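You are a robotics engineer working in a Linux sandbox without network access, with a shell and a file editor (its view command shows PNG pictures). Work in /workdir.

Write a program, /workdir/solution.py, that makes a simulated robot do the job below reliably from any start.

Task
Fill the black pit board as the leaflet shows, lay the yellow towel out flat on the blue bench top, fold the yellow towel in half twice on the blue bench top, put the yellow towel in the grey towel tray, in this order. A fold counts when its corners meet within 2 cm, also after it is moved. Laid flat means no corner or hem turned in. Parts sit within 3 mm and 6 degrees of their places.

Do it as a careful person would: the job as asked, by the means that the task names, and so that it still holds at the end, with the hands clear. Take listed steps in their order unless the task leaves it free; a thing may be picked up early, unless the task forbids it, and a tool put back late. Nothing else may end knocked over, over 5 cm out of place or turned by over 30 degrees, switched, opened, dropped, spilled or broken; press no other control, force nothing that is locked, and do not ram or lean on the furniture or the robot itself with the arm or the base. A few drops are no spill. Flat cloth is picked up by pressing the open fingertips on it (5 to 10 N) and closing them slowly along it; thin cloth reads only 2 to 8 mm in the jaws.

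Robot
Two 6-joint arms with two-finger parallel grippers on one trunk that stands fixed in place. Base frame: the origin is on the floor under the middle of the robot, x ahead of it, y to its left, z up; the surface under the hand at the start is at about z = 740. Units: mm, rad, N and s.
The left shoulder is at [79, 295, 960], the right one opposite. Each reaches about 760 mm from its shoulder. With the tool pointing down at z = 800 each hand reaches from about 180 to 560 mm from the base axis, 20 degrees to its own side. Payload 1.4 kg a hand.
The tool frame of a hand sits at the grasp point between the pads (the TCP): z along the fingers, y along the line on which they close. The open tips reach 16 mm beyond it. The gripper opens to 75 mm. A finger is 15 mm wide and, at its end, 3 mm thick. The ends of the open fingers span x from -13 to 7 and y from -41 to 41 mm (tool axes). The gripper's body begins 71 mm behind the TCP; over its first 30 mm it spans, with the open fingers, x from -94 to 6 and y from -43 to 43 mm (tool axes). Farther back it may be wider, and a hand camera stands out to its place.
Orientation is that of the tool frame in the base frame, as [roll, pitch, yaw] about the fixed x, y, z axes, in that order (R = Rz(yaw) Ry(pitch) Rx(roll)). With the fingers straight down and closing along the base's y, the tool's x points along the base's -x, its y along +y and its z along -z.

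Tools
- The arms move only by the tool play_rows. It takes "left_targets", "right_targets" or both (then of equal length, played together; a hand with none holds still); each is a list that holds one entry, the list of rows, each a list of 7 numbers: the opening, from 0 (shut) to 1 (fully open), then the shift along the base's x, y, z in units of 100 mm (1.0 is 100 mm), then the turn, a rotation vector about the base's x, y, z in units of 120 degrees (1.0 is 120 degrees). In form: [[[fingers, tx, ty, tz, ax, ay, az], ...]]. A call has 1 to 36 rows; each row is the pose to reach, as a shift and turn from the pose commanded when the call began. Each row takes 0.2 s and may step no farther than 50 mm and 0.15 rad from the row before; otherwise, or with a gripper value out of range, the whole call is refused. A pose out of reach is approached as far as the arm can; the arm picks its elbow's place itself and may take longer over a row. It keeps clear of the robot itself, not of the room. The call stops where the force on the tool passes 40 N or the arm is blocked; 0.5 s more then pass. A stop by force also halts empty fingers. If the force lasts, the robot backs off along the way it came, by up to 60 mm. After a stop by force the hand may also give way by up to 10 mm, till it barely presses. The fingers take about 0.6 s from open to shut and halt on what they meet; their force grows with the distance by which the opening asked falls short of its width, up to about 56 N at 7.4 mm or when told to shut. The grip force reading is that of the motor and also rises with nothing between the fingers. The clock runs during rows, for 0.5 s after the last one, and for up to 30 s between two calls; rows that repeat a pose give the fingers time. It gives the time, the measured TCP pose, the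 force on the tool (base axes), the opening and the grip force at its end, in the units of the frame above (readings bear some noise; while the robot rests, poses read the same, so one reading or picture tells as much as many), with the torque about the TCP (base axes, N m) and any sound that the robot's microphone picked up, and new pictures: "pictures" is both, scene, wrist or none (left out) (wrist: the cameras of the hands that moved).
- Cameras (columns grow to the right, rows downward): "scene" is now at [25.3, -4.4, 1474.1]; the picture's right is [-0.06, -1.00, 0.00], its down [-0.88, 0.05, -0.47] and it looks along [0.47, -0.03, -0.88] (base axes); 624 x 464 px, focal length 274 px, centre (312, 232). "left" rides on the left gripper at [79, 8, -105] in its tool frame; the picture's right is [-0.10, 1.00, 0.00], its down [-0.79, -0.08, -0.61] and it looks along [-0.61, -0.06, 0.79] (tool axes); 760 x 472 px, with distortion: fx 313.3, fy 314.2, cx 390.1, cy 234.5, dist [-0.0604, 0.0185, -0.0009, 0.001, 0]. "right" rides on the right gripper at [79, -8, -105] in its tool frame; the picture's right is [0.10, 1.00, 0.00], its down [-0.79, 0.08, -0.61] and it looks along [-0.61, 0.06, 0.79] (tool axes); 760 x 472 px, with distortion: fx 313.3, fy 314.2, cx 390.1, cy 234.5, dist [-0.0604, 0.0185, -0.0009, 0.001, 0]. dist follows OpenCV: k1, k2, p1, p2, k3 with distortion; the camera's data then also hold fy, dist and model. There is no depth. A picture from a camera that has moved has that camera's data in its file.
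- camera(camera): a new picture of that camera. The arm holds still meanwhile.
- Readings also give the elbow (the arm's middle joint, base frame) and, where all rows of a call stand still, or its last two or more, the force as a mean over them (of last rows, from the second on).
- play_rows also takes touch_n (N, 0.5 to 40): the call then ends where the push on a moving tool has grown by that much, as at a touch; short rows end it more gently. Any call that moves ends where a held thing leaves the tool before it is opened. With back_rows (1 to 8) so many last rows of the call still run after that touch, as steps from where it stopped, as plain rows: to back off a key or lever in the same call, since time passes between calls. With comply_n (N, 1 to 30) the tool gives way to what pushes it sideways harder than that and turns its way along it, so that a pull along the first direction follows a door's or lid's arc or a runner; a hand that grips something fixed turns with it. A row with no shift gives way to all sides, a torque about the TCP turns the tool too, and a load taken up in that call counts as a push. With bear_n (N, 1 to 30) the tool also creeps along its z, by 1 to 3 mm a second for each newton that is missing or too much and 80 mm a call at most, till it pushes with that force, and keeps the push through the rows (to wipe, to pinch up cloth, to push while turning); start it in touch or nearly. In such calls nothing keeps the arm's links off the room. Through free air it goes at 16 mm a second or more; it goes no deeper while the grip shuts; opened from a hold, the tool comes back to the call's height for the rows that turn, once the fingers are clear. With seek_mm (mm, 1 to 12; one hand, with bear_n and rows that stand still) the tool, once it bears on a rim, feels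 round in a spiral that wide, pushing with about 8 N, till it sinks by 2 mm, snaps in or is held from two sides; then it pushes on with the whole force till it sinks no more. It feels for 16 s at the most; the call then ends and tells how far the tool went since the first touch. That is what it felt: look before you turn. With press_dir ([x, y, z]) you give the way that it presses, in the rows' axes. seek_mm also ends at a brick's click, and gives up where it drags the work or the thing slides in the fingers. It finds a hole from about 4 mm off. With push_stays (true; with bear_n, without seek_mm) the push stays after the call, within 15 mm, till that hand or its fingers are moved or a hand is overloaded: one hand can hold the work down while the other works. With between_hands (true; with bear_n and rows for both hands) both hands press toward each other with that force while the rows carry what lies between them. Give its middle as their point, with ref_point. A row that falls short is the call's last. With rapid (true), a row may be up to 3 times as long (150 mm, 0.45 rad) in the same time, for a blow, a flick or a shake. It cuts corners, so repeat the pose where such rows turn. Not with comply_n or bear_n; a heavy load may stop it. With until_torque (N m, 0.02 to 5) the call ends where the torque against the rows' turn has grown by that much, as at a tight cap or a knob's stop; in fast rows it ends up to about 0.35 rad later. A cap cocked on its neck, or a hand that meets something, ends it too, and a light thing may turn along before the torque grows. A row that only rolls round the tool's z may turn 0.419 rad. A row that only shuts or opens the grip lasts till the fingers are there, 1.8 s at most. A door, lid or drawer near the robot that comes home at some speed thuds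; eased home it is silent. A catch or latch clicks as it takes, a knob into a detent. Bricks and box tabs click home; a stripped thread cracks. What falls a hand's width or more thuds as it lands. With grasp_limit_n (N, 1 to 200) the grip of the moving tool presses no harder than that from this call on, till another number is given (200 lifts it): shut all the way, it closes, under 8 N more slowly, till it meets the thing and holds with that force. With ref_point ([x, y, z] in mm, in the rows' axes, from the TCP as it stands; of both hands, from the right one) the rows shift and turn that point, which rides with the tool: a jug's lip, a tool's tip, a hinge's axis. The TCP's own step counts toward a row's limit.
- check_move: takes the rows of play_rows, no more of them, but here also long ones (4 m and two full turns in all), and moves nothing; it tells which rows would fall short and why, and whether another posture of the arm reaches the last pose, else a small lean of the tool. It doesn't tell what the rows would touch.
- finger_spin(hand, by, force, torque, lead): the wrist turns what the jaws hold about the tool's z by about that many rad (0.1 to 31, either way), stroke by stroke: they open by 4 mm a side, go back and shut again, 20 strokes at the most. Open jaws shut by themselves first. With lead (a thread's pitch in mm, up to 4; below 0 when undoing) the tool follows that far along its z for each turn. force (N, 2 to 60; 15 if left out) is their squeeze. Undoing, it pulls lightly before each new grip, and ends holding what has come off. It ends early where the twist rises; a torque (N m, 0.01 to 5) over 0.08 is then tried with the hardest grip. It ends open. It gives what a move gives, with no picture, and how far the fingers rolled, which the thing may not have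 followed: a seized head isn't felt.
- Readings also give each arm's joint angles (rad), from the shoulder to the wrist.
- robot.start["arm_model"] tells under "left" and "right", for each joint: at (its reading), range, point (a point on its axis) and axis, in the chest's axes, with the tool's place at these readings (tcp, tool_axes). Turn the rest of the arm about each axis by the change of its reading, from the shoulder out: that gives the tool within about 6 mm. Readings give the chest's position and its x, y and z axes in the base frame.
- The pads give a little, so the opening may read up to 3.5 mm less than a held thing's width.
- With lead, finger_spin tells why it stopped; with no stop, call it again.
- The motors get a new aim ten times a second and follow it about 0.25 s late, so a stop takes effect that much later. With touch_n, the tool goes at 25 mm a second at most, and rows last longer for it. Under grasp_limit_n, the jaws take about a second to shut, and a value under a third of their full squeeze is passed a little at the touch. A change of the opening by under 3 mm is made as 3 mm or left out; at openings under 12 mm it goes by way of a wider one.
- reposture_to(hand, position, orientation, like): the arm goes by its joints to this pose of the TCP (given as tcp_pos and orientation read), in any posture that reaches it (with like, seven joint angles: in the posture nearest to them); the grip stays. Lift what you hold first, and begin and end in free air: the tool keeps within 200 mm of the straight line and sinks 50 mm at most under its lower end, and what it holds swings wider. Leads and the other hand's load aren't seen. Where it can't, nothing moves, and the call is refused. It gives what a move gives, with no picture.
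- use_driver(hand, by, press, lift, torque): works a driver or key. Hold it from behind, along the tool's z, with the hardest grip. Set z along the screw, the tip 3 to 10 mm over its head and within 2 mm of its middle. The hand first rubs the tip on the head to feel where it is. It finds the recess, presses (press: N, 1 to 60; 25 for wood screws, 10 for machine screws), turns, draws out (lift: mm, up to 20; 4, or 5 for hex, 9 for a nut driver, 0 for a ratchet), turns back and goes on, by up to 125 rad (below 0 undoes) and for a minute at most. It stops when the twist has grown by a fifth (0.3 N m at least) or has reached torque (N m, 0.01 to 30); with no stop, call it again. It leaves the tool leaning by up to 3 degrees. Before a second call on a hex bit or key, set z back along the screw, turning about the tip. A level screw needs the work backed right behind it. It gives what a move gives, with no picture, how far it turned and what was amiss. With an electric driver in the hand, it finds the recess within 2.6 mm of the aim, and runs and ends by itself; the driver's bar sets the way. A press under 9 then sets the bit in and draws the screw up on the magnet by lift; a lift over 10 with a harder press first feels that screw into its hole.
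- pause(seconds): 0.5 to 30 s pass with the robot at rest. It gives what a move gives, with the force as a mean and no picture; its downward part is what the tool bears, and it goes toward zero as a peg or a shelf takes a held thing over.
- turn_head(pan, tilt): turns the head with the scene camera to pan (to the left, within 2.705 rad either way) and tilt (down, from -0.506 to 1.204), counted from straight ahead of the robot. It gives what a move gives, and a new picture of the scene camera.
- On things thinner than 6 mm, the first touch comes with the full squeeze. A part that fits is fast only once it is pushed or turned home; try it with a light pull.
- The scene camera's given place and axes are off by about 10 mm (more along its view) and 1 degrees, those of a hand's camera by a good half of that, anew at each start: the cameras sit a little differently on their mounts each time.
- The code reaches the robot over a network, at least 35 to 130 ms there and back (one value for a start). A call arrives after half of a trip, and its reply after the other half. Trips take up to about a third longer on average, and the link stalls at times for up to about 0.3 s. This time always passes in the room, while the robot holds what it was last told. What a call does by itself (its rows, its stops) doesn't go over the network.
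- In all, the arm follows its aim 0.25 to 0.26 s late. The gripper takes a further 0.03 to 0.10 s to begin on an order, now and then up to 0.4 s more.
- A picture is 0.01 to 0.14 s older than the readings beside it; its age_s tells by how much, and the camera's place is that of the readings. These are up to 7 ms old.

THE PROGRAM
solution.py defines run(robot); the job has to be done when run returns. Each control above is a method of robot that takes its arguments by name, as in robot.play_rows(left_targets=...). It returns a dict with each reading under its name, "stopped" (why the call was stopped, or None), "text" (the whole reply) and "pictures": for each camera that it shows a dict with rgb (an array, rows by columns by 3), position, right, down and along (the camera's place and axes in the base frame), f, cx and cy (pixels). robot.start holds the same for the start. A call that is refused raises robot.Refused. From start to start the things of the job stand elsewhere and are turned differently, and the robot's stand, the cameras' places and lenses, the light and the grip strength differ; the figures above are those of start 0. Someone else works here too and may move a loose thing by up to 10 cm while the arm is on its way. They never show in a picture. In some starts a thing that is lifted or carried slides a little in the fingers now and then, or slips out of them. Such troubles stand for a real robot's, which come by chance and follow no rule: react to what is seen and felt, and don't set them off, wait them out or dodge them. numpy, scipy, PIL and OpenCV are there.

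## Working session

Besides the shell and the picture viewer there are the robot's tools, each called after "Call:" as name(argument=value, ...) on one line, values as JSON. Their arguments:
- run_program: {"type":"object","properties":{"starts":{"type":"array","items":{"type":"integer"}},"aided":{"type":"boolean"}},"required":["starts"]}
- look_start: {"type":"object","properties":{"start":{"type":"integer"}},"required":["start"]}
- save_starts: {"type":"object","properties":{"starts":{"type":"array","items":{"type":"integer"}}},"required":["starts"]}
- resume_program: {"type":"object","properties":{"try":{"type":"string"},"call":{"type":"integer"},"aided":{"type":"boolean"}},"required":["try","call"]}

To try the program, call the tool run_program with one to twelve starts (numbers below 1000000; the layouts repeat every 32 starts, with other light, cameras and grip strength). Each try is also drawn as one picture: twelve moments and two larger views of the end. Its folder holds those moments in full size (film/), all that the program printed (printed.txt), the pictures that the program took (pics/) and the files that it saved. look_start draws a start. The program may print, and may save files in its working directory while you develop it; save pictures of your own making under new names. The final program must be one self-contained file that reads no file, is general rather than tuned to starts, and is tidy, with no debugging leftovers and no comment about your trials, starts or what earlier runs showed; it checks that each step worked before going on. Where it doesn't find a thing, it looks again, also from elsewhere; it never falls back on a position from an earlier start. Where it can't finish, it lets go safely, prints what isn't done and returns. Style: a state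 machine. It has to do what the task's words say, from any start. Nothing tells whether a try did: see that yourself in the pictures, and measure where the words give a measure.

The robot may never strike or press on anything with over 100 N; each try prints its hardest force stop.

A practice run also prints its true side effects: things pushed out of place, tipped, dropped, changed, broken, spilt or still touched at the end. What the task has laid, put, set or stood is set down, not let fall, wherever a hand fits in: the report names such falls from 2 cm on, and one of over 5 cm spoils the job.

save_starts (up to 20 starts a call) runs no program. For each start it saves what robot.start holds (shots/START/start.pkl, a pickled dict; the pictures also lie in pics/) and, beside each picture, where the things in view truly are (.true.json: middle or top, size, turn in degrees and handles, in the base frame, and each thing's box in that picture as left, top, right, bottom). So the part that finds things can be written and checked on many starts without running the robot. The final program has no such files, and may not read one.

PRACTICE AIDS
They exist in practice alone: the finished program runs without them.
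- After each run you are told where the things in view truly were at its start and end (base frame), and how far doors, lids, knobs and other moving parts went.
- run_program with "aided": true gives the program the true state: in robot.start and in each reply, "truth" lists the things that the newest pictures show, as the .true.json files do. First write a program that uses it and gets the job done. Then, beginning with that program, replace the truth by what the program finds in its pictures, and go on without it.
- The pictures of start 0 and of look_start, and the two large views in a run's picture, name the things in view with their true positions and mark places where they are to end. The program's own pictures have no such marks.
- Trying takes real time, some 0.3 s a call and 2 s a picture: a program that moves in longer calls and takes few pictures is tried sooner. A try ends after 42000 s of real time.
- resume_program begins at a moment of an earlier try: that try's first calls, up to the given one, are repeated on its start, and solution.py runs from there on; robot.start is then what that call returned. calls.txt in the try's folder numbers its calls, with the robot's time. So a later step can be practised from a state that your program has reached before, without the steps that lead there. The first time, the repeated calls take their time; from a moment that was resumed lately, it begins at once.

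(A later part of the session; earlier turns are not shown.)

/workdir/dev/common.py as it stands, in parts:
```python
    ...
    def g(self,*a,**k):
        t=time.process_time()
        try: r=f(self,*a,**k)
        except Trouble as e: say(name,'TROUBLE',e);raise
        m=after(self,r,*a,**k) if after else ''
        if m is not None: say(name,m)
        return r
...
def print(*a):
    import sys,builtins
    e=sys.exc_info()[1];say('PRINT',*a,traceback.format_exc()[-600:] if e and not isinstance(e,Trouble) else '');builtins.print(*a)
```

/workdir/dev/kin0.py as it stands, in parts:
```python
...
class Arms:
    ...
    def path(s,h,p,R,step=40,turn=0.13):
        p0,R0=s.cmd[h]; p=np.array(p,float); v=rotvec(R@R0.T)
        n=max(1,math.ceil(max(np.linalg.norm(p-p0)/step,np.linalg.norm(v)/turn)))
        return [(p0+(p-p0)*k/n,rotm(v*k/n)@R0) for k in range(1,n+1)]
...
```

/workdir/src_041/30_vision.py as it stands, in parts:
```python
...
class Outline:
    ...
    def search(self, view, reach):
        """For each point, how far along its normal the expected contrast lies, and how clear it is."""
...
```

View /workdir/tmp/a.png

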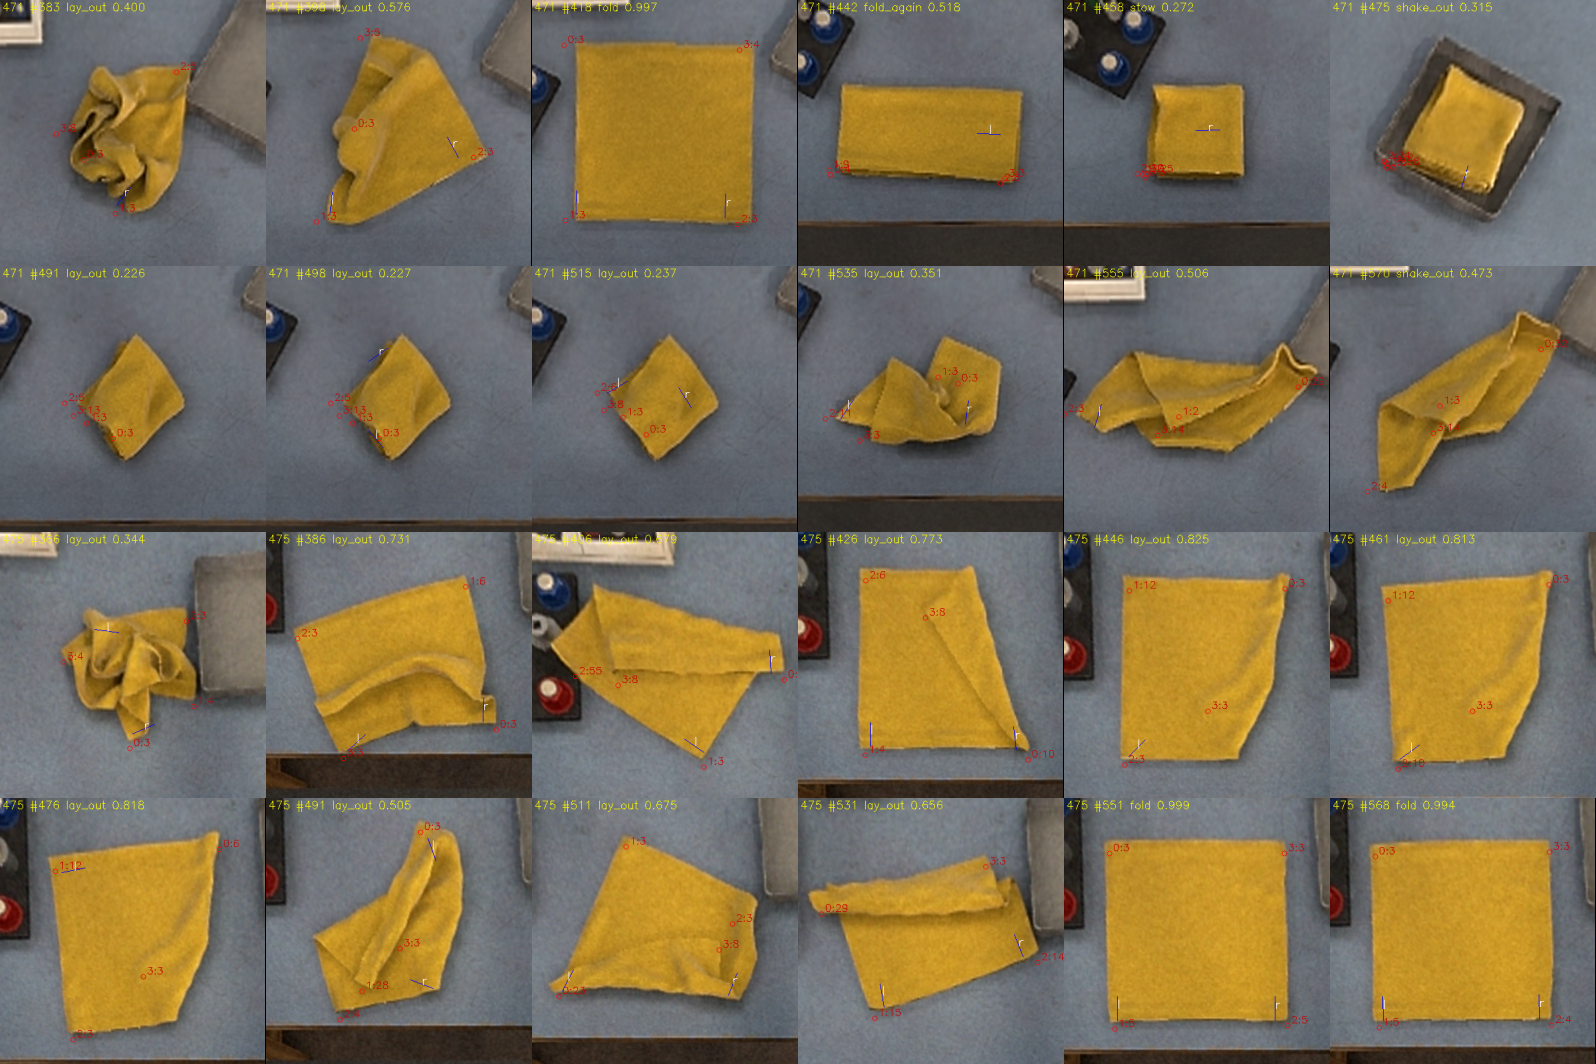

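```bash
cd /workdir; grep -n "pressure tester" -m1 -A400 tmp/mock_start26/log.txt | grep -A22 -m1 "locate ('pressure" | cut -c1-170; grep "#475 >" runs/041_start471/log.txt | cut -c1-300; python dev/states.py 6 041_start479:0-17 041_start453:0-5
```

```text
55:  64 279.0 #221 locate ('pressure tester', (array([ 266., -529.,  747.]), np.float64(0.0)), {})
56-  65 286.6 #228 pick r w11.0 hold [-26.3   0.   23.3] tilt 70.0
57-  67 306.5 #242 hand_over l w11.0 hold [32.5 -0.  68.4] tilt -30.0
58-  68 309.6 #244 sight_seat (True, 'l w11.0 hold [30.9  0.8 72.2] tilt -30.0', array([38. , 45.2, 83.7]))
59-  68 310.7 #246 sight_seat (True, 'l w11.0 hold [29.3  1.6 76.1] tilt -30.0', array([38.1, 45.5, 57.3]))
60-  69 311.6 #248 sight_seat (True, 'l w11.0 hold [29.3  1.6 76.1] tilt -30.0', array([38., 42., 55.]))
61-  69 314.9 #251 lower (np.float64(-1.1), array([0, 0, 0]))
62-  69 317.5 #254 at_home ('pressure tester', 0.0)
63-  70 319.4 #256 find_board (array([475. ,  35.6, 740. ]), -1.8674375383175184)
64-  70 320.7 #258 at_home ('pressure tester', 0.0)
65-  72 329.8 #264 at_home ('pressure tester', 0.0)
66-  72 329.8 #264 astray ['pressure tester']
67-  72 329.8 #264 seat TROUBLE the pressure tester has not stayed in its place
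68-  72 329.8 #264 seat_part TROUBLE the pressure tester has not stayed in its place
69-  72 329.8 #264 PRINT Setback: the pressure tester has not stayed in its place. 
70-  72 335.0 #267 find_board (array([475. ,  35.6, 740. ]), -1.8673363870541873)
71-  73 336.3 #269 at_home ('pressure tester', 0.0)
72-  73 336.3 #269 at_home ('pressure tester', 0.0)
73-  73 336.3 #269 at_home ('pressure tester', 0.0)
74-  73 336.3 #269 at_home ('pressure tester', 0.0)
75-  74 339.6 #271 recover 
76-  74 343.3 #273 locate ('pressure tester', (array([498., -10., 761.]), np.float64(-0.0)), {})
77-  75 343.3 #273 bring_nearer TROUBLE the pressure tester cannot be taken where it lies
4570 681.7 #475 >shake_out area 0.315 sides [166 169 147 186] flaw 14 q01 [[552,-198],[486,-350]] | open 0.26 at [548,-211,8] rel [[8,0,4],[11,4,16],[1,-10,20]] GAP 22 flat 17
24
```

View /workdir/tmp/a.png

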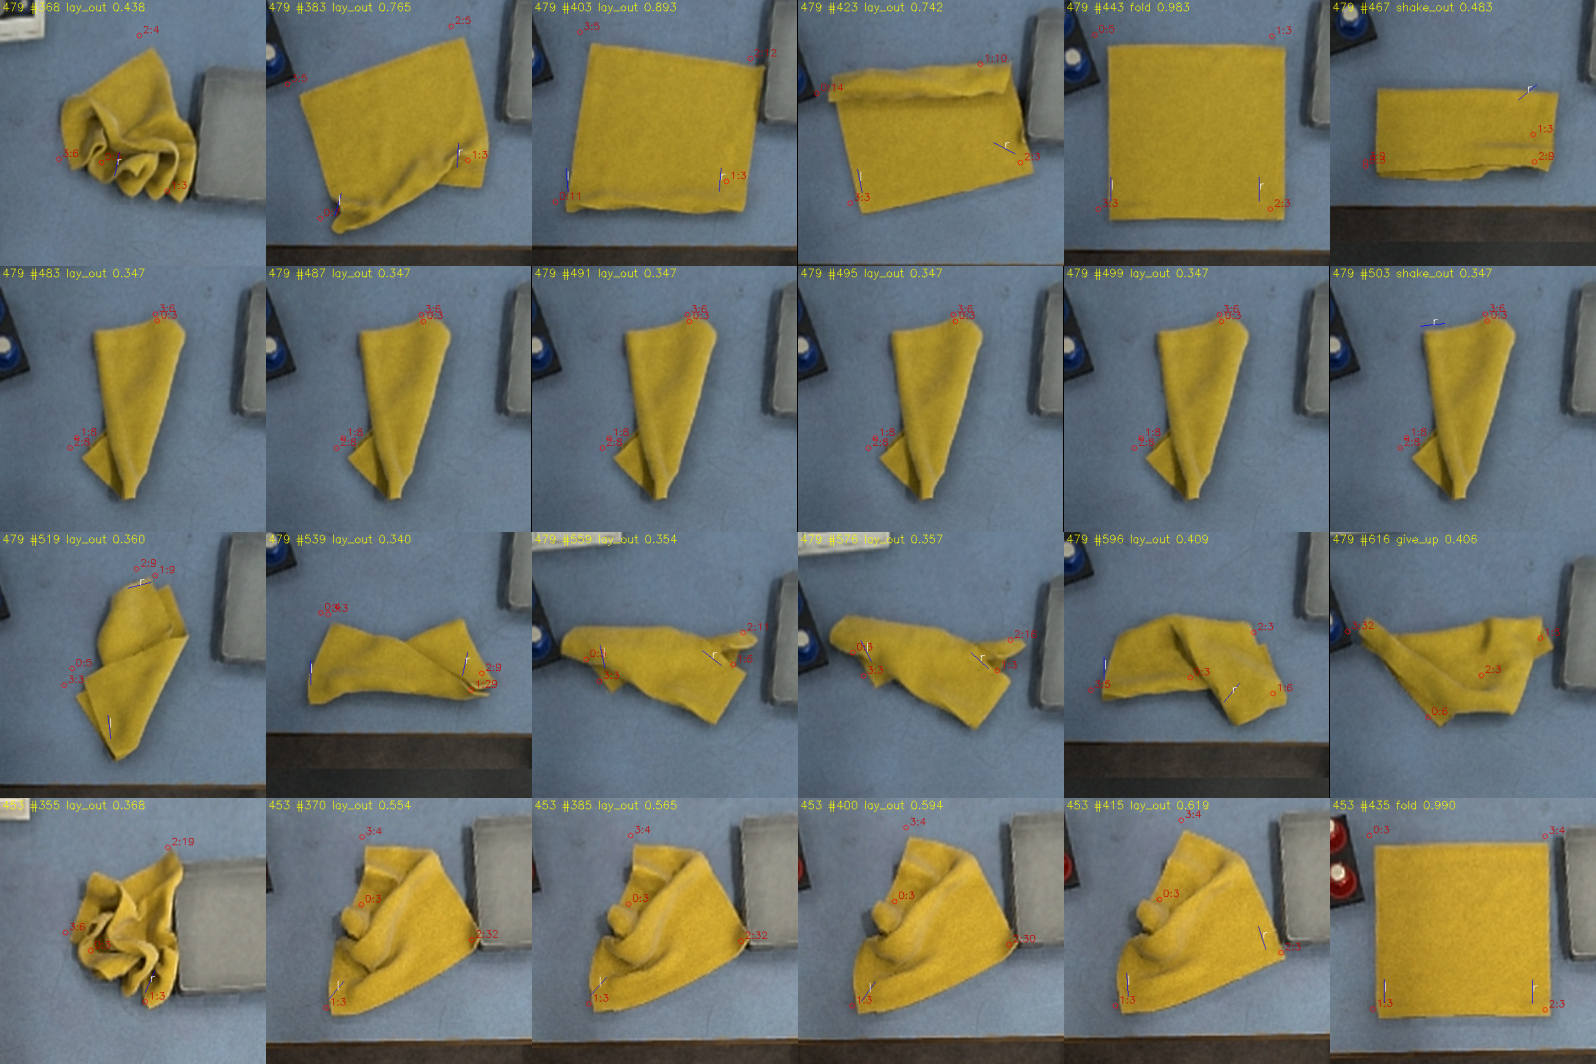

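```bash
cd /workdir; cat > tmp/v19.py <<'E'
import glob,re,os,collections
C=collections.Counter();G=[]
for d in sorted(glob.glob('/workdir/runs/0[34]*_start*')):
    if int(os.path.basename(d)[:3])<39: continue
    seq=[];tr=False
    for l in open(d+'/log.txt'):
        m=re.search(r'#\d+ >(\w+) area',l)
        if 'TROUBLE' in l and seq: seq[-1]=seq[-1].rstrip('!')+'!'
        if 'SPOIL' in l: seq[-1]='SP'
        if m:
            seq.append({'lay_out':'l','fold':'F','fold_again':'G','stow':'S','shake_out':'X','put_tray_back':'OK','give_up':'up'}[m[1]]);g=re.search(r'flat (\d+)',l)
            if g and m[1] in('stow','put_tray_back'): seq[-1]+=g[1]
    print(os.path.basename(d)[9:],''.join(s if s=='l' else ' '+s+' ' for s in seq).replace('  ',' '),end=' | ')
E
python tmp/v19.py; echo; grep -n "see_corners" runs/041_start479/log.txt | cut -c1-200; grep -n "carry" runs/041_start479/log.txt | sed -n 8,11p | cut -c1-260
```

```text
384 lll F lllllll up  | 385 llll F G S13 OK17 OK17  | 386 ll F G! G! G! G! G S26 S26 OK30 up  | 390 lllllllllll up  | 391 ll F G S14 S14 OK14 OK14  | 394 lll F G! G S26 S26 OK36 OK36  | 397 l l! ll F G! G! G! G! G!  | 400 ll F G G! G! G! G G! G! G up  | 401 ll F G G G G lll F up  | 404 lllllllllll up  | 409 ll F G S16 S16 OK11 OK11  | 411 lllllllllll up  | 419 l l! lll F G S14 S14 OK15 OK15  | 420 ll l! l F G S16 OK14 OK14  | 421 lll F l! l! l! l! l! l! l!  | 424 ll F G S13 OK16 OK16  | 425 l l! l F G S18 OK15 OK15  | 427 llll F G S15 OK16 OK16  | 430 lll l! ll F G S14 S14 OK16 up  | 435 llll F G S13 S13 OK18 OK18  | 436  | 438 lll F G S16 S16 OK13 OK13  | 442 ll F G S19 S19 OK22 OK22  | 445 ll F G S14 S14 OK14 OK14  | 453 lllll F SP lllll F G S9 OK13  | 460 lll F G S11 S11 OK18  | 463 ll F G SP X l! llll X ll F G S14 up  | 464 ll F G S13 OK11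  | 466 llll F G S16 OK20  | 468 lll F G S13 OK12  | 469 ll F G S4 S4 OK11  | 471 ll F G S15 X l! l! lll X! up  | 472 ll F G S14 OK15  | 475 llllllllll F! F up  | 476 l F SP l! l X l F G S17 OK13  | 479 llll F SP l! l! l! l! l! X ll l! ll up  | 
139:3830 608.5 #443 see_corners ([[300.0, 51.0], [300.0, -241.0]], 'guess', [[301.0, 51.0], [300.0, -241.0]])
146:4048 635.1 #460 see_corners ([[300.0, 63.0], [319.0, -232.0]], 'guess', [[325.0, 53.0], [324.0, -243.0]])
144:4001 632.0 #457 carry ([('l', [279, 31, 299], array([ 0., -2., -2.]), 3.8), ('r', [278, -222, 299], array([-1., -1.,  0.]), 3.0)], '[[301, 64, 28], [306, -230, 18], [269, -240, 309], [275, 47, 293]]')
145:4045 635.1 #459 carry ([('l', [449, 31, 139], array([-2., -0.,  5.]), 3.8), ('r', [448, -222, 139], array([-0., -1.,  1.]), 3.0)], '[[302, 67, 3], [347, -219, 3], [441, -239, 151], [444, 48, 141]]')
147:4094 638.4 #462 carry ([('l', [329, 47, 17], array([0., 0., 1.]), 3.8), ('r', [337, -206, 17], array([5., 1., 3.]), 3.0)], 'pairs [297, 69, 3]+[32, -2, 12] [349, -214, 1]+[-14, -8, 30]')
154:4430 671.9 #479 carry ([('r', [320, -104, 16], array([9., 8., 8.]), 4.2)], 'pairs [399, -31, 8]+[-18, 11, 1] [596, -166, 3]+[10, 3, 3]')
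```

```bash
cd /workdir && rm -rf src_042 && cp -r src src_042 && wc -l src/*.py && cat src/80_towel.py
```

```text
   109 src/10_geometry.py
    52 src/20_kinematics.py
   257 src/30_vision.py
   221 src/40_models.py
   263 src/45_finding.py
   115 src/47_towel_sight.py
   256 src/50_arms.py
   229 src/60_moving.py
   576 src/70_parts.py
   241 src/75_strokes.py
   351 src/80_towel.py
   236 src/90_job.py
  2906 total
# ---------------------------------------------------------------- handling the towel

CORNER = Manner(openings=(44, 8), rolls=(9, 9), lean=22, bite=(EMPTY, 11), release=30, free=True)
TIP = CORNER._replace(bite=(EMPTY, 22), release=36)
HEM = Manner(openings=(44, 8), rolls=(9, 9), lean=12, bite=(EMPTY, 6.8), release=26)
END = Manner(openings=(44, 8), rolls=(9, 9), lean=25, bite=(3.2, 12), release=26)
STACK = Manner(openings=(56, 16), rolls=(15, 32), lean=15, bite=(6.5, 20), release=34)
WALL = Manner(openings=(36, 36), rolls=(0, 0), lean=10, bite=(0.8, 8), release=24)

# Paths of the fingertips on which hanging cloth is laid without tucking under, as (distance, height): the distance
# counts from where the held hem is to lie, towards the rest of the cloth.
DRAWING_OUT = ((365, 298), (312, 272), (222, 200), (112, 95), (50, 32), (28, 14))
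REVERSING = ((-5, 298), (12, 268), (72, 252), (125, 203), (190, 115), (240, 50), (255, 18))
FOLD_LAYING = ((-45, 298), (-28, 268), (30, 252), (82, 202), (125, 138), (100, 100), (56, 62), (35, 26), (33, 16))
FOLD_ROLL = -27
USUAL_FACING = rad(-150)
INSET = 15
RUN_UP = 60  # the bench that a hanging hem needs before the line on which it is to lie

# Where the upper corners go in the first fold, from the lower ones (ahead, left). They are set aside because they
# become the inner layer, which has the shorter way round the second fold.
CORNER_OFFSETS = np.array([[-3.0, 5.5, 0], [-14.0, 5.5, 0]])
DRAWING_HEIGHT = 52
DRAWING_ROLLS = (32, 16, 0, 0, 0, 0, 0, 0)

Place = collections.namedtuple("Place", "cost middle turn")


def square(middle, turn, side=SHEET):
    """A square's corners, anticlockwise from the near left one."""
    return middle + side / 2 * np.array([[-1, 1, 0], [-1, -1, 0], [1, -1, 0], [1, 1, 0]]) @ rz(turn).T


def strip_of(sheet, setback, sidestep):
    """The corners of the strip that a sheet gives, when its hems come to lie so far behind and beside the near one."""
    left = unit(sheet[0] - sheet[1])
    ahead = np.cross(left, UP)
    hems = (sheet[0] + sheet[1]) / 2 + setback * ahead + sidestep * left
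    return hems + SHEET / 2 * np.array([left, -left, ahead - left, ahead + left])


def curve(*controls):
    """Points along a cubic Bezier curve, and its bearing at each."""
    t = np.array([0, 0.1, 0.25, 0.4, 0.55, 0.7, 0.82, 0.92, 1])[:, None]
    a, b, c, d = controls
    first, second = ((1 - t) ** 2 * p + 2 * t * (1 - t) * q + t**2 * r for p, q, r in ((a, b, c), (b, c, d)))
    return first + t * (second - first), np.array([bearing(way) for way in second - first])


def is_flat(towel, slack=0):
    sides = norm(sides_of(towel.quad()), axis=1)
    return towel.area > SHEET * (SHEET - 5 - slack) and towel.flaw() < 12 and abs(sides - SHEET).max() < 10 + slack


def is_strip(towel):
    sides = norm(sides_of(towel.quad()), axis=1) - np.array([1, 0.5, 1, 0.5]) * SHEET
    return 0.48 < towel.area / SHEET**2 < 0.54 and towel.flaw() < 18 and abs(sides).max() < 16


def is_stack(towel, slack=0):
    sides = norm(sides_of(towel.quad()), axis=1)
    fills = 0.23 < towel.area / SHEET**2 < 0.31 + slack / 500
    return fills and towel.flaw() < 16 + slack and abs(sides - 154).max() < 19 + slack


def lies_in(tray, towel):
    return (abs(apply(inv(tray.T), towel.rim)[:, :2]) < [122, 117]).all()


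class Folder:
    """Plans the two folds and the way into the tray.

    The first fold leaves a strip with its open side towards the robot. The second carries the strip's right end over
    to the left one, so that the stack's closed nose faces the tray.
    """

    def __init__(self, stroker):
        self.stroker, self.scene, self.arms = stroker, stroker.scene, stroker.arms

    def first_fold(self, hem, goal):
        """The Route for letting the sheet hang by the ends of its near hem, and laying it down double up to a goal."""
        left = unit(hem[0] - hem[1])
        ahead, strokes = np.cross(left, UP), {}
        for hand, corner, end in zip(("left", "right"), hem, goal):
            inset = -INSET * SIDE[hand] * left
            stops = scoop(corner + inset, -ahead, HEM)
            points = [stops[1].point + s * ahead + UP * z for s, z in ((30, 110), (40, 220))]
            points += [end + inset + s * ahead + UP * z for s, z in FOLD_LAYING]
            strokes[self.arms[hand]] = [(0, stops + [Stop(point, stops[0].heading, rad(FOLD_ROLL)) for point in points])]
        return self.stroker.plan(strokes, HEM)

    def see_corners(self, towel, guesses):
        """The ends of the towel's near hem, if they lie square and a hem's length apart; else None."""
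        ends = [towel and towel.corner(guess, bearing(guesses[0] - guesses[1])) for guess in guesses]
        found = all(end is not None for end in ends) and -20 < norm(ends[0] - ends[1]) - SHEET < 10
        return np.array(ends) if found else None

    def fold(self, strip):
        """Make the first fold. Once its lower half lies, the head sees where the held corners have to go."""
        stroker, sheet = self.stroker, self.scene.towel.quad()
        hem, goal = self.see_corners(self.scene.towel, sheet[:2]), strip[:2]
        paths = stroker.pinch(self.first_fold(sheet[:2] if hem is None else hem, goal), HEM)
        for attempt in range(3):
            stroker.carry(part_of(paths, 2 if attempt else 0, 3), 0.6, rest=2)
            stroker.carry(part_of(paths, 3, 7), 0.5)
            lower = self.see_corners(Patch.seen(stroker.rig.head_view(), *self.scene.bounds()), goal)
            if lower is not None:
                shifts = lower - goal + CORNER_OFFSETS @ rz(bearing(lower[0] - lower[1]) - math.pi / 2).T
                closing = {arm: [shifted(T, d) for T in paths[arm][7:]] for arm, d in zip(paths, shifts)}
                return stroker.lay(closing, HEM)
        raise Trouble("the towel's lower half does not lie straight")

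    def second_fold(self, strip):
        """The Route for carrying the strip's right end over onto the left one, after drawing it aside if need be."""
        lead, other = (strip[1] + strip[2]) / 2, (strip[0] + strip[3]) / 2
        along, choices = unit(other - lead), []
        taking = scoop(lead, -along, END)
        start, goal = at_height(taking[1].point, BENCH), other - 40 * along + 3.5 * unit(strip[0] - strip[3])
        for roll, draw in ((55, 0), (45, 0), (35, 0), (45, 50), (35, 50), (35, 100), (35, 150)):
            stops = [Stop(start - draw * along + UP * 22, taking[0].heading, taking[1].roll)] * (draw > 0)
            for angle in np.radians([35, 70, 110, 145, 180]):
                point = start + (goal - start) * (1 - math.cos(angle)) / 2 - draw * along
                height = 7 + 100 * math.sin(angle) + 4.5 * angle
                stops.append(Stop(point + UP * height, taking[0].heading, min(rad(roll), 0.4 * angle)))
            choices.append(((55 - roll) / 5 + draw / 15, taking + stops))
        return self.stroker.solo(choices, END)

    def stowing(self, stack):
        """The Route for taking the stack by its nose and drawing it over the rim into the tray.

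        The stack trails and never hangs, and the upright hand leaves its upper layers slack: so they do not shift.
        """
        outward, start = unit(np.cross(sides_of(stack)[1], UP)), stack.mean(0)
        taking = scoop((stack[1] + stack[2]) / 2, outward, STACK)
        (tips, heading, _), (middle, turn), choices = taking[1], self.scene.tray.spot(), []
        lead, direct = (tips - start) @ outward, bearing(middle - start)
        for quarter, askew, steering in itertools.product((-1, 0, 1), (0, -10, 10, -20, 20), (1, 0.6, 0.2)):
            swing = wrap(turn - direct, math.pi / 2) + quarter * math.pi / 2 + rad(askew)
            final, ease = level(direct + swing), norm(middle - start) / 3
            track, bearings = curve(start, start + ease * outward, middle - ease * final, middle + 5 * final)
            turns = wrap(bearings - bearing(outward))
            turns += (1 - steering) * (np.linspace(0, turns[-1], len(turns)) - turns)
            heights = np.r_[0, np.full(len(turns) - 3, DRAWING_HEIGHT), 40, 20]
            points = track + lead * np.array([level(way) for way in bearings]) + np.outer(heights, UP)
            stops = taking + list(map(Stop, points[1:], heading + turns[1:], -np.radians(DRAWING_ROLLS)))
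            if abs(swing) < rad(70):
                choices.append((abs(swing) * 1.5 + abs(askew) / 15 + 1.5 * (1 - steering), stops))
        return self.stroker.solo(choices, STACK)

    def finishing(self, strip):
        """What the second fold and the way into the tray cost together."""
        fold, middles = self.second_fold(strip), (strip + strip[[1, 0, 3, 2]]) / 2
        stack = np.array([strip[0], middles[1], middles[2], strip[3]])
        with self.scene.tray.supposed(shifted(self.scene.tray.T, self.scene.way_home())):
            stow = fold and self.stowing(stack)
        return 3 * fold.cost + stow.cost if stow else math.inf

    def scheme(self, sheet):
        """The best (cost, strip) for folding a sheet that lies flat, or None."""
        ground, choices = Ground(self.scene, self.scene.things(self.scene.heap)), []
        nearest = self.scene.bounds()[0][0] + RUN_UP
        for setback, sidestep in itertools.product(range(0, 149, 24), range(-120, 121, 40)):
            strip = strip_of(sheet, setback, sidestep)
            room = ground.room(strip.mean(0), bearing(strip[0] - strip[1]), SHEET, SHEET / 2)
            remoteness = abs(strip[:2, 0].mean() - max(335, nearest + 10))
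            if remoteness < 65 and strip[:2, 0].min() > nearest and (room > 20 or not sidestep):
                choices.append((remoteness / 50 + abs(sidestep) / 120, strip))

        def effort(choice):
            later = self.finishing(choice[1])
            first = later < math.inf and self.first_fold(sheet[:2], choice[1][:2])
            return (first.cost + later) / 3 if first else math.inf

        return least_costly(choices, effort)


class Spreader:
    """Makes room for the towel and lays it out flat."""

    def __init__(self, folder):
        self.folder, self.stroker, self.scene, self.arms = folder, folder.stroker, folder.scene, folder.arms
        self.mover, self.rig = self.stroker.mover, self.stroker.rig

    def places(self, count):
        """Some places with room for the spread towel, the best first."""
        ground, found, distinct = Ground(self.scene, self.scene.things(self.scene.heap)), [], []
        middles = np.array([[x, y, BENCH] for x in range(375, 520, 10) for y in range(-300, 301, 10)], float)
        for turn in np.radians(range(-30, 31, 10)):
            room = ground.room(middles, turn, SHEET, SHEET)
            runway = ground.room(middles + 50 * level(turn), turn, SHEET, SHEET)
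            costs = abs(middles - [435, 0, BENCH]) @ [0.01, 0.006, 0] + abs(turn) * 2
            costs += np.maximum(0, 35 - room) / 10 + np.maximum(0, 10 - runway) / 40
            found += [Place(cost, middle, turn) for cost, middle in zip(costs[room > 14], middles[room > 14])]
        for place in sorted(found, key=lambda place: place.cost):
            unlike = (norm(place.middle - other.middle) + 100 * abs(place.turn - other.turn) for other in distinct)
            if len(distinct) < count and all(difference > 35 for difference in unlike):
                distinct.append(place)
        return distinct

    def make_room(self):
        """The best place for the spread towel, and the shift by which the tray has to make way for that."""
        tray, choices, rated = self.scene.tray, [], []
        others = Ground(self.scene, self.scene.things(tray))
        for shift in [np.array([x, y, 0.0]) for x in (0, 30, 60, -60, -120) for y in range(0, -181, -30)]:
            with tray.supposed(shifted(tray.T, shift)):
                if not shift.any() or others.room(*tray.spot(), 226, 216) > 0:
                    effort = 2.5 * shift.any() + abs(shift) @ [0.02, 0.008, 0]
                    choices += [(place.cost + effort, place, shift) for place in self.places(2 if shift.any() else 6)]
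        for cost, place, shift in sorted(choices, key=lambda choice: choice[0]):
            if len(rated) < 10 and all(cost < total for total, *_ in rated) and (not shift.any() or self.tray_slide(shift)):
                with tray.supposed(shifted(tray.T, shift)):
                    scheme = self.folder.scheme(square(place.middle, place.turn))
                rated += [(cost + scheme[0] / 2, place, shift)] if scheme else []
        if not rated:
            raise Trouble("there is no room to spread the towel")
        return cheapest(rated)[1:]

    def is_free(self, place):
        return Ground(self.scene, self.scene.things(self.scene.heap)).room(place.middle, place.turn, SHEET, SHEET) > 8

    def make_way(self, stack):
        """The shift of the tray after which the stack can be drawn in, if possible its way home; or None."""
        tray, home = self.scene.tray, self.scene.way_home()
        others = Ground(self.scene, self.scene.things(tray))
        nearer = [np.array([x, y, 0.0]) for x in (0, -40, -80, -120) for y in (0, 40, -40, 80)]
        for shift in [home] * int(norm(home) > 20) + sorted(nearer, key=norm):
            with tray.supposed(shifted(tray.T, shift)):
                suits = (not shift.any() or others.room(*tray.spot(), 226, 216) > 0) and self.folder.stowing(stack)
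            if suits and (not shift.any() or self.tray_slide(shift)):
                return shift
        return None

    def tray_slide(self, shift):
        """The Route for sliding the tray by one of its walls, or None."""
        (middle, turn), choices = self.scene.tray.spot(), []
        for k, half in enumerate((111.5, 106.5, 111.5, 106.5)):
            outward = turn + k * math.pi / 2
            point = middle + half * level(outward) + UP * 9
            choices.append((0, [Stop(point + share * shift, outward + math.pi / 2) for share in (0, 0, 0.5, 1)]))
        return self.stroker.solo(choices, WALL, (self.scene.tray,))

    def slide_tray(self, shift):
        """Take the tray by a wall and slide it over the bench."""
        route = self.tray_slide(shift)
        if not route:
            raise Trouble("the tray is out of reach")
        ((arm, path),) = route.paths.items()
        arm.opening = WALL.openings[0]
        self.mover.travel(arm, shifted(path[0], UP * 45), margin=20)
        for height in (22, 6, 0):
            self.rig.settle({arm: shifted(path[0], UP * height)}, tries=1, speed=0.3)
        self.stroker.pinching = route.paths
        self.rig.grip({arm: 0})
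        if arm.width > WALL.bite[0]:
            self.scene.tray_touched = True
            self.rig.straight({arm: shifted(arm.true(arm.aim), shift)}, 0.25, rest=1)
        self.stroker.release(WALL.release)

    def holds(self, k, natural=0):
        """Ways of scooping up a tip of the rim, as (cost, two stops); the natural one is square to a hem."""
        tip, inward, holds = self.scene.towel.rim[k], self.scene.towel.inward(k), []
        for angle in (-45, -22, 0, 22, 45):
            outward = rz(rad(angle)) @ -inward
            stops = scoop(tip + 19 * inward + 14 / math.cos(rad(45 - abs(angle))) * outward, outward, CORNER)
            on_bench = (stops[0].point + 24 * outward)[0] > self.scene.bounds()[0][0]
            if on_bench and self.scene.towel.depth(stops[1].point) > 4:
                holds.append((abs(angle - natural) / 22, stops))
        return holds

    def laying_points(self, laying, place):
        """Where a path for laying the towel runs at a place; farther off if the cloth would hang past the edge."""
        points = np.array([place.middle + (s - SHEET / 2) * level(place.turn) + UP * z for s, z in laying])
        spare = points[0, 0] - SHEET / 2 * abs(math.sin(place.turn)) - self.scene.bounds()[0][0]
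        return points + [max(0, 25 - spare), 0, 0]

    def spreading(self, first, last, hands, laying, place):
        """The Route for taking the ends of a hem with these hands, letting the towel hang and laying it down."""
        towel, ahead, strokes = self.scene.towel, level(place.turn), {}
        laying = self.laying_points(laying, place)
        halfway = at_height((towel.rim[first] + towel.rim[last] + 2 * laying[0]) / 4, BENCH + 230)
        for hand, k, other, sense in zip(hands, (first, last), (last, first), (1, -1)):
            chord, hem = towel.rim[other] - towel.rim[k], bearing(towel.inward(k)) - sense * math.pi / 4
            across = level(place.turn - SIDE[hand] * math.pi / 2)
            swing = wrap(bearing(across) - bearing(chord))
            if abs(swing) > rad(125):
                return None
            spin, strokes[self.arms[hand]] = swing + wrap(bearing(chord) - hem), []
            for cost, stops in self.holds(k, 45 * sense):
                (point, heading, _), final = stops[1], stops[1].heading + spin
                half, roll = SHEET / 2 - 2 - (point - towel.rim[k]) @ level(hem), level(final + math.pi / 2) @ ahead / 3
                slack = (SHEET - norm(chord)) / 4 + 8
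                stops += [Stop(point + UP * 110, heading)]
                stops += [Stop(halfway - (half - slack) * rz(-swing / 2) @ across, final - spin / 2, roll / 2)]
                stops += [Stop(middle - half * across, final, roll) for middle in laying]
                strokes[self.arms[hand]].append((cost + abs(swing) / 2, stops))
        return self.stroker.plan(strokes, CORNER)

    def spread(self, laying, place):
        """Lay the towel out by two corners of a hem; tells whether any were within reach."""
        hems = self.scene.towel.hems(USUAL_FACING)
        for _, a, b in [hem for hem in hems[:4] if hem[0] < hems[0][0] + 1.5]:
            route = cheapest(self.spreading(a, b, hands, laying, place) for hands in itertools.permutations(SIDE))
            if route:
                paths = self.stroker.pinch(route, CORNER)
                self.stroker.carry(part_of(paths, 0, 3), 0.6, rest=2)
                self.stroker.carry(part_of(paths, 3), 0.5)
                self.stroker.release(CORNER.release)
                return True
        return False

    def shake_out(self, place):
        """Let the towel hang by its far right tip and lay it down turned across, so that its layers part."""
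        towel, choices = self.scene.towel, []
        for k, spin in itertools.product(towel.tips(), np.radians([-75, 75])):
            for cost, stops in self.holds(k):
                point, heading, _ = stops[1]
                stops += [Stop(point + UP * 110, heading)]
                stops += [Stop(middle, heading + spin) for middle in self.laying_points(DRAWING_OUT, place)]
                choices.append((cost + (point - towel.middle) @ [-0.04, 0.02, 0], stops))
        self.stroker.trail(self.stroker.solo(choices, TIP), TIP)

    def drag(self, pulls):
        """Pull the towel in the best of some ways, each given as (cost, index on the rim, point to pull it to)."""
        towel, choices = self.scene.towel, []
        for cost, k, goal in pulls:
            pull = unit(goal - towel.rim[k])
            spin = np.clip(wrap(bearing(-pull) - bearing(towel.inward(k))), -1, 1) * (towel.depth(goal) < 0)
            for extra, stops in self.holds(k):
                start, heading, _ = stops[1]
                points = [start + UP * 45, (start + goal) / 2 + UP * 55, goal - 35 * pull + UP * 22, goal + UP * 14]
                stops += [Stop(point, heading + share * spin) for point, share in zip(points, (0, 0.6, 1, 1))]
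                choices.append((cost + extra, stops))
        self.stroker.trail(self.stroker.solo(choices, CORNER), CORNER)

    def uncover(self, part, attempt):
        """Turn the towel's rim back from a part; if the part has not been seen, from each side in turn."""
        towel = self.scene.towel
        if not towel:
            raise Trouble(f"the {part.name} is nowhere to be seen")
        spot = towel.middle + 150 * level(attempt * rad(170)) if part.T is None else part.spot()[0]
        aside = 100 * unit(towel.middle - spot) + UP * 22
        distances = norm(towel.rim - spot, axis=1)
        self.drag([(distances[k] / 12, k, towel.rim[k] + aside) for k in np.argsort(distances)[:80:4]])

    def draw_near(self, place):
        """Pull the towel by a hem's nearer end to the near side of its place."""
        towel = self.scene.towel
        ends = [min(hem[1:], key=lambda k: towel.rim[k, 0]) for hem in towel.hems(USUAL_FACING)[:1]]
        tips = [(norm(towel.rim[k] - place.middle + [150, 0, 0]) / 50 + 8 * (k not in ends), k) for k in towel.tips()]
        goals = [((70 - y) / 80, place.middle + rz(place.turn) @ [-115, y, 0]) for y in (70, 30, -10)]
        self.drag([(cost + surcharge, k, goal) for (cost, k), (surcharge, goal) in itertools.product(tips, goals)])
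```

```bash
cd /workdir && cat src/90_job.py
```

```text
# ---------------------------------------------------------------- the job as a state machine

SETBACKS_ALLOWED = 16
STROKES_ALLOWED = 30
UNCOVERINGS_ALLOWED = 5
MISHAPS = (Trouble, ArithmeticError, LookupError, ValueError, cv2.error)


class Job:
    """Each state does one step and gives the state that follows; the next one begins by checking that step."""

    def __init__(self, robot):
        self.rig, self.scene = Rig(robot), Scene()
        self.mover = Mover(self.rig, self.scene)
        self.handler, self.stroker = Handler(self.mover), Stroker(self.mover)
        self.folder = Folder(self.stroker)
        self.spreader = Spreader(self.folder)
        self.arms = self.rig.arms
        self.stage = self.get_ready
        self.setbacks = self.uncoverings = self.strokes = self.drawings = self.folds = 0
        self.part = self.place = None
        self.stowed = False

    def run(self):
        state = self.stage
        while state:
            try:
                state = state()
            except MISHAPS as mishap:
                print(f"Setback: {mishap}.")
                self.setbacks += 1
                self.mover.misses += 1
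                state = self.recover if self.setbacks <= SETBACKS_ALLOWED else self.give_up

    def must_find(self, view, thing):
        fit = self.scene.find(view, thing, least=0.5)
        if not fit:
            raise Trouble(f"the {thing.name} is not to be seen")
        return fit.T

    def survey(self):
        """Look at all things from the head."""
        self.mover.park()
        scene, view = self.scene, self.rig.head_view()
        if scene.board.T is None:
            scene.board.T = self.must_find(view, scene.board)
        else:
            seen = scene.find(view, scene.board, scene.board.spot()[0], least=0.5)
            if seen and norm(seen.T[:2, 3] - scene.board.T[:2, 3]) > 10:
                scene.board.T = seen.T
        scene.find_leaflet(view)
        scene.find_towel(view)
        scene.note_tray(self.must_find(view, scene.tray))
        loose = [part for part in scene.parts if part.seat is None]
        scene.glimpse(view, [part for part in loose if part.T is None or not part.is_on_plate()])

    def align_head(self):
        """Correct the head camera's pose by the bench top and the robot's deck."""
        self.rig.head_error = np.eye(4)
        view = self.rig.head_view()
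        self.rig.head_error = inv(view.T) @ self.scene.find_bench(view)

    def get_ready(self):
        self.mover.park()
        self.rig.call("turn_head", pan=0.06 * math.sin(-2 * self.setbacks), tilt=1.05 - 0.02 * (self.setbacks % 3))
        for arm in self.arms.values():
            find_mount(self.rig, arm)
        self.scene.board.T = None
        self.align_head()
        self.survey()
        return self.calibrate_arms

    def calibrate_arms(self):
        board, tray = self.scene.board, self.scene.tray
        for hand, views in (("right", ((tray, 4), (board, 4))), ("left", ((board, 6),))):
            arm = self.arms[hand]
            calibrate(arm, [seen for thing, count in views for seen in sightings(self.mover, arm, thing, count)])
            self.mover.travel(arm, parked(hand), rest=0)
        self.stage = self.find_part
        return self.stage

    def find_part(self):
        self.part = next((part for part in self.scene.parts if part.seat is None), None)
        if not self.part:
            return self.check_board
        found = self.handler.locate(self.part, self.handler.picker(self.part))
        if (not found or self.handler.is_covered(self.part)) and self.uncoverings < UNCOVERINGS_ALLOWED:
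            return self.uncover_part
        if not found:
            return self.give_up
        return self.right_part if self.part.has_fallen() else self.seat_part

    def right_part(self):
        self.handler.set_upright(self.part)
        return self.find_part

    def uncover_part(self):
        self.uncoverings += 1
        self.spreader.uncover(self.part, self.uncoverings)
        self.survey()
        return self.find_part

    def seat_part(self):
        self.handler.seat(self.handler.fetch(self.part))
        self.mover.misses = 0
        return self.find_part

    def check_board(self):
        for part in self.handler.astray(self.scene.seated()):
            part.seat = None
            self.handler.search_board(part)
        if len(self.scene.seated()) < len(self.scene.parts):
            self.stage = self.find_part
            raise Trouble("a part is not in its place")
        self.stage = self.finish if self.stowed else self.see_towel
        return self.stage

    def see_towel(self):
        """Check the last step by the towel's shape, and choose the next."""
        self.survey()
        towel = self.scene.towel
        if not towel:
            raise Trouble("the towel is not to be seen")
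        self.strokes += 1
        if self.strokes > STROKES_ALLOWED:
            return self.give_up
        if self.folds == 2 and lies_in(self.scene.tray, towel) and is_stack(towel, slack=12):
            return self.put_tray_back
        if self.folds == 2 and is_stack(towel):
            return self.stow
        if self.folds == 1 and is_strip(towel):
            return self.fold_again
        if self.folds or self.strokes % 6 == 0 and towel.area < 0.62 * SHEET**2:
            return self.shake_out
        flat = is_flat(towel, slack=7 * (self.drawings > 1))
        return self.fold if flat and self.folder.scheme(towel.quad()) else self.lay_out

    def has_room(self):
        """Tells whether a place is free for spreading the towel; if not, the tray is pushed out of the way."""
        if self.place and self.spreader.is_free(self.place):
            return True
        self.place, shift = self.spreader.make_room()
        if shift.any():
            self.spreader.slide_tray(shift)
        return not shift.any()

    def shake_out(self):
        """Begin afresh with a towel that lies in layers."""
        if self.has_room():
            self.folds = self.drawings = 0
            self.spreader.shake_out(self.place)
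        return self.see_towel

    def lay_out(self):
        """Draw the towel out towards the robot. Where that leaves the held hem tucked in, change ends first."""
        if self.has_room():
            tucked = self.drawings > (self.scene.towel.area > 0.955 * SHEET**2)
            if self.spreader.spread(REVERSING if tucked else DRAWING_OUT, self.place):
                self.drawings = 0 if tucked else self.drawings + 1
            else:
                self.spreader.draw_near(self.place)
                self.drawings = 0
        return self.see_towel

    def fold(self):
        self.folder.fold(self.folder.scheme(self.scene.towel.quad())[1])
        self.folds, self.drawings = 1, 0
        return self.see_towel

    def fold_again(self):
        route = self.folder.second_fold(self.scene.towel.quad())
        if not route:
            return self.shake_out
        self.stroker.lay(self.stroker.pinch(route, END), END)
        self.folds = 2
        return self.see_towel

    def stow(self):
        stack = self.scene.towel.quad()
        shift = self.spreader.make_way(stack)
        if shift is None:
            return self.shake_out
        if shift.any():
            self.spreader.slide_tray(shift)
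        else:
            paths = self.stroker.pinch(self.folder.stowing(stack), STACK)
            self.scene.tray_touched = True
            self.stroker.lay(paths, STACK)
        return self.see_towel

    def put_tray_back(self):
        if norm(self.scene.way_home()) > 20:
            self.spreader.slide_tray(self.scene.way_home())
            return self.see_towel
        self.stowed = True
        return self.check_board

    def finish(self):
        self.mover.park()
        print("The board is filled, and the folded towel lies in the tray.")

    def recover(self):
        """Put down what the hands hold, look at everything anew and take up the stage again."""
        self.free_hands()
        if self.stage == self.find_part and self.part and self.part.seat is None:
            self.handler.search_board(self.part)
        if self.stage not in (self.get_ready, self.see_towel):
            self.survey()
        return self.stage

    def free_hands(self):
        self.stroker.set_down()
        for arm in self.arms.values():
            if arm.held and arm.width < arm.held.width - 5:
                arm.held.T, arm.held = arm.T @ arm.hold, None
        holder = next((arm for arm in self.arms.values() if arm.held), None)
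        if holder:
            self.handler.leave_to(holder)
            self.handler.put_aside(holder)
        self.rig.grip({arm: 50 for arm in self.arms.values()}, grasp_limit_n=200)

    def give_up(self):
        """Let go safely and tell what is left."""
        for step in (self.free_hands, self.mover.park):
            try:
                step()
            except MISHAPS as mishap:
                print(f"Could not get clear: {mishap}.")
        undone = [f"the {part.name} is not on the board" for part in self.scene.parts if part.seat is None]
        undone += ["the towel is not folded twice"] * (self.folds < 2)
        undone += ["the towel is not in the tray, or the tray is not back in its place"] * (not self.stowed)
        print(f"Not done: {'; '.join(undone or ['the last check'])}.")


def run(robot):
    Job(robot).run()
```

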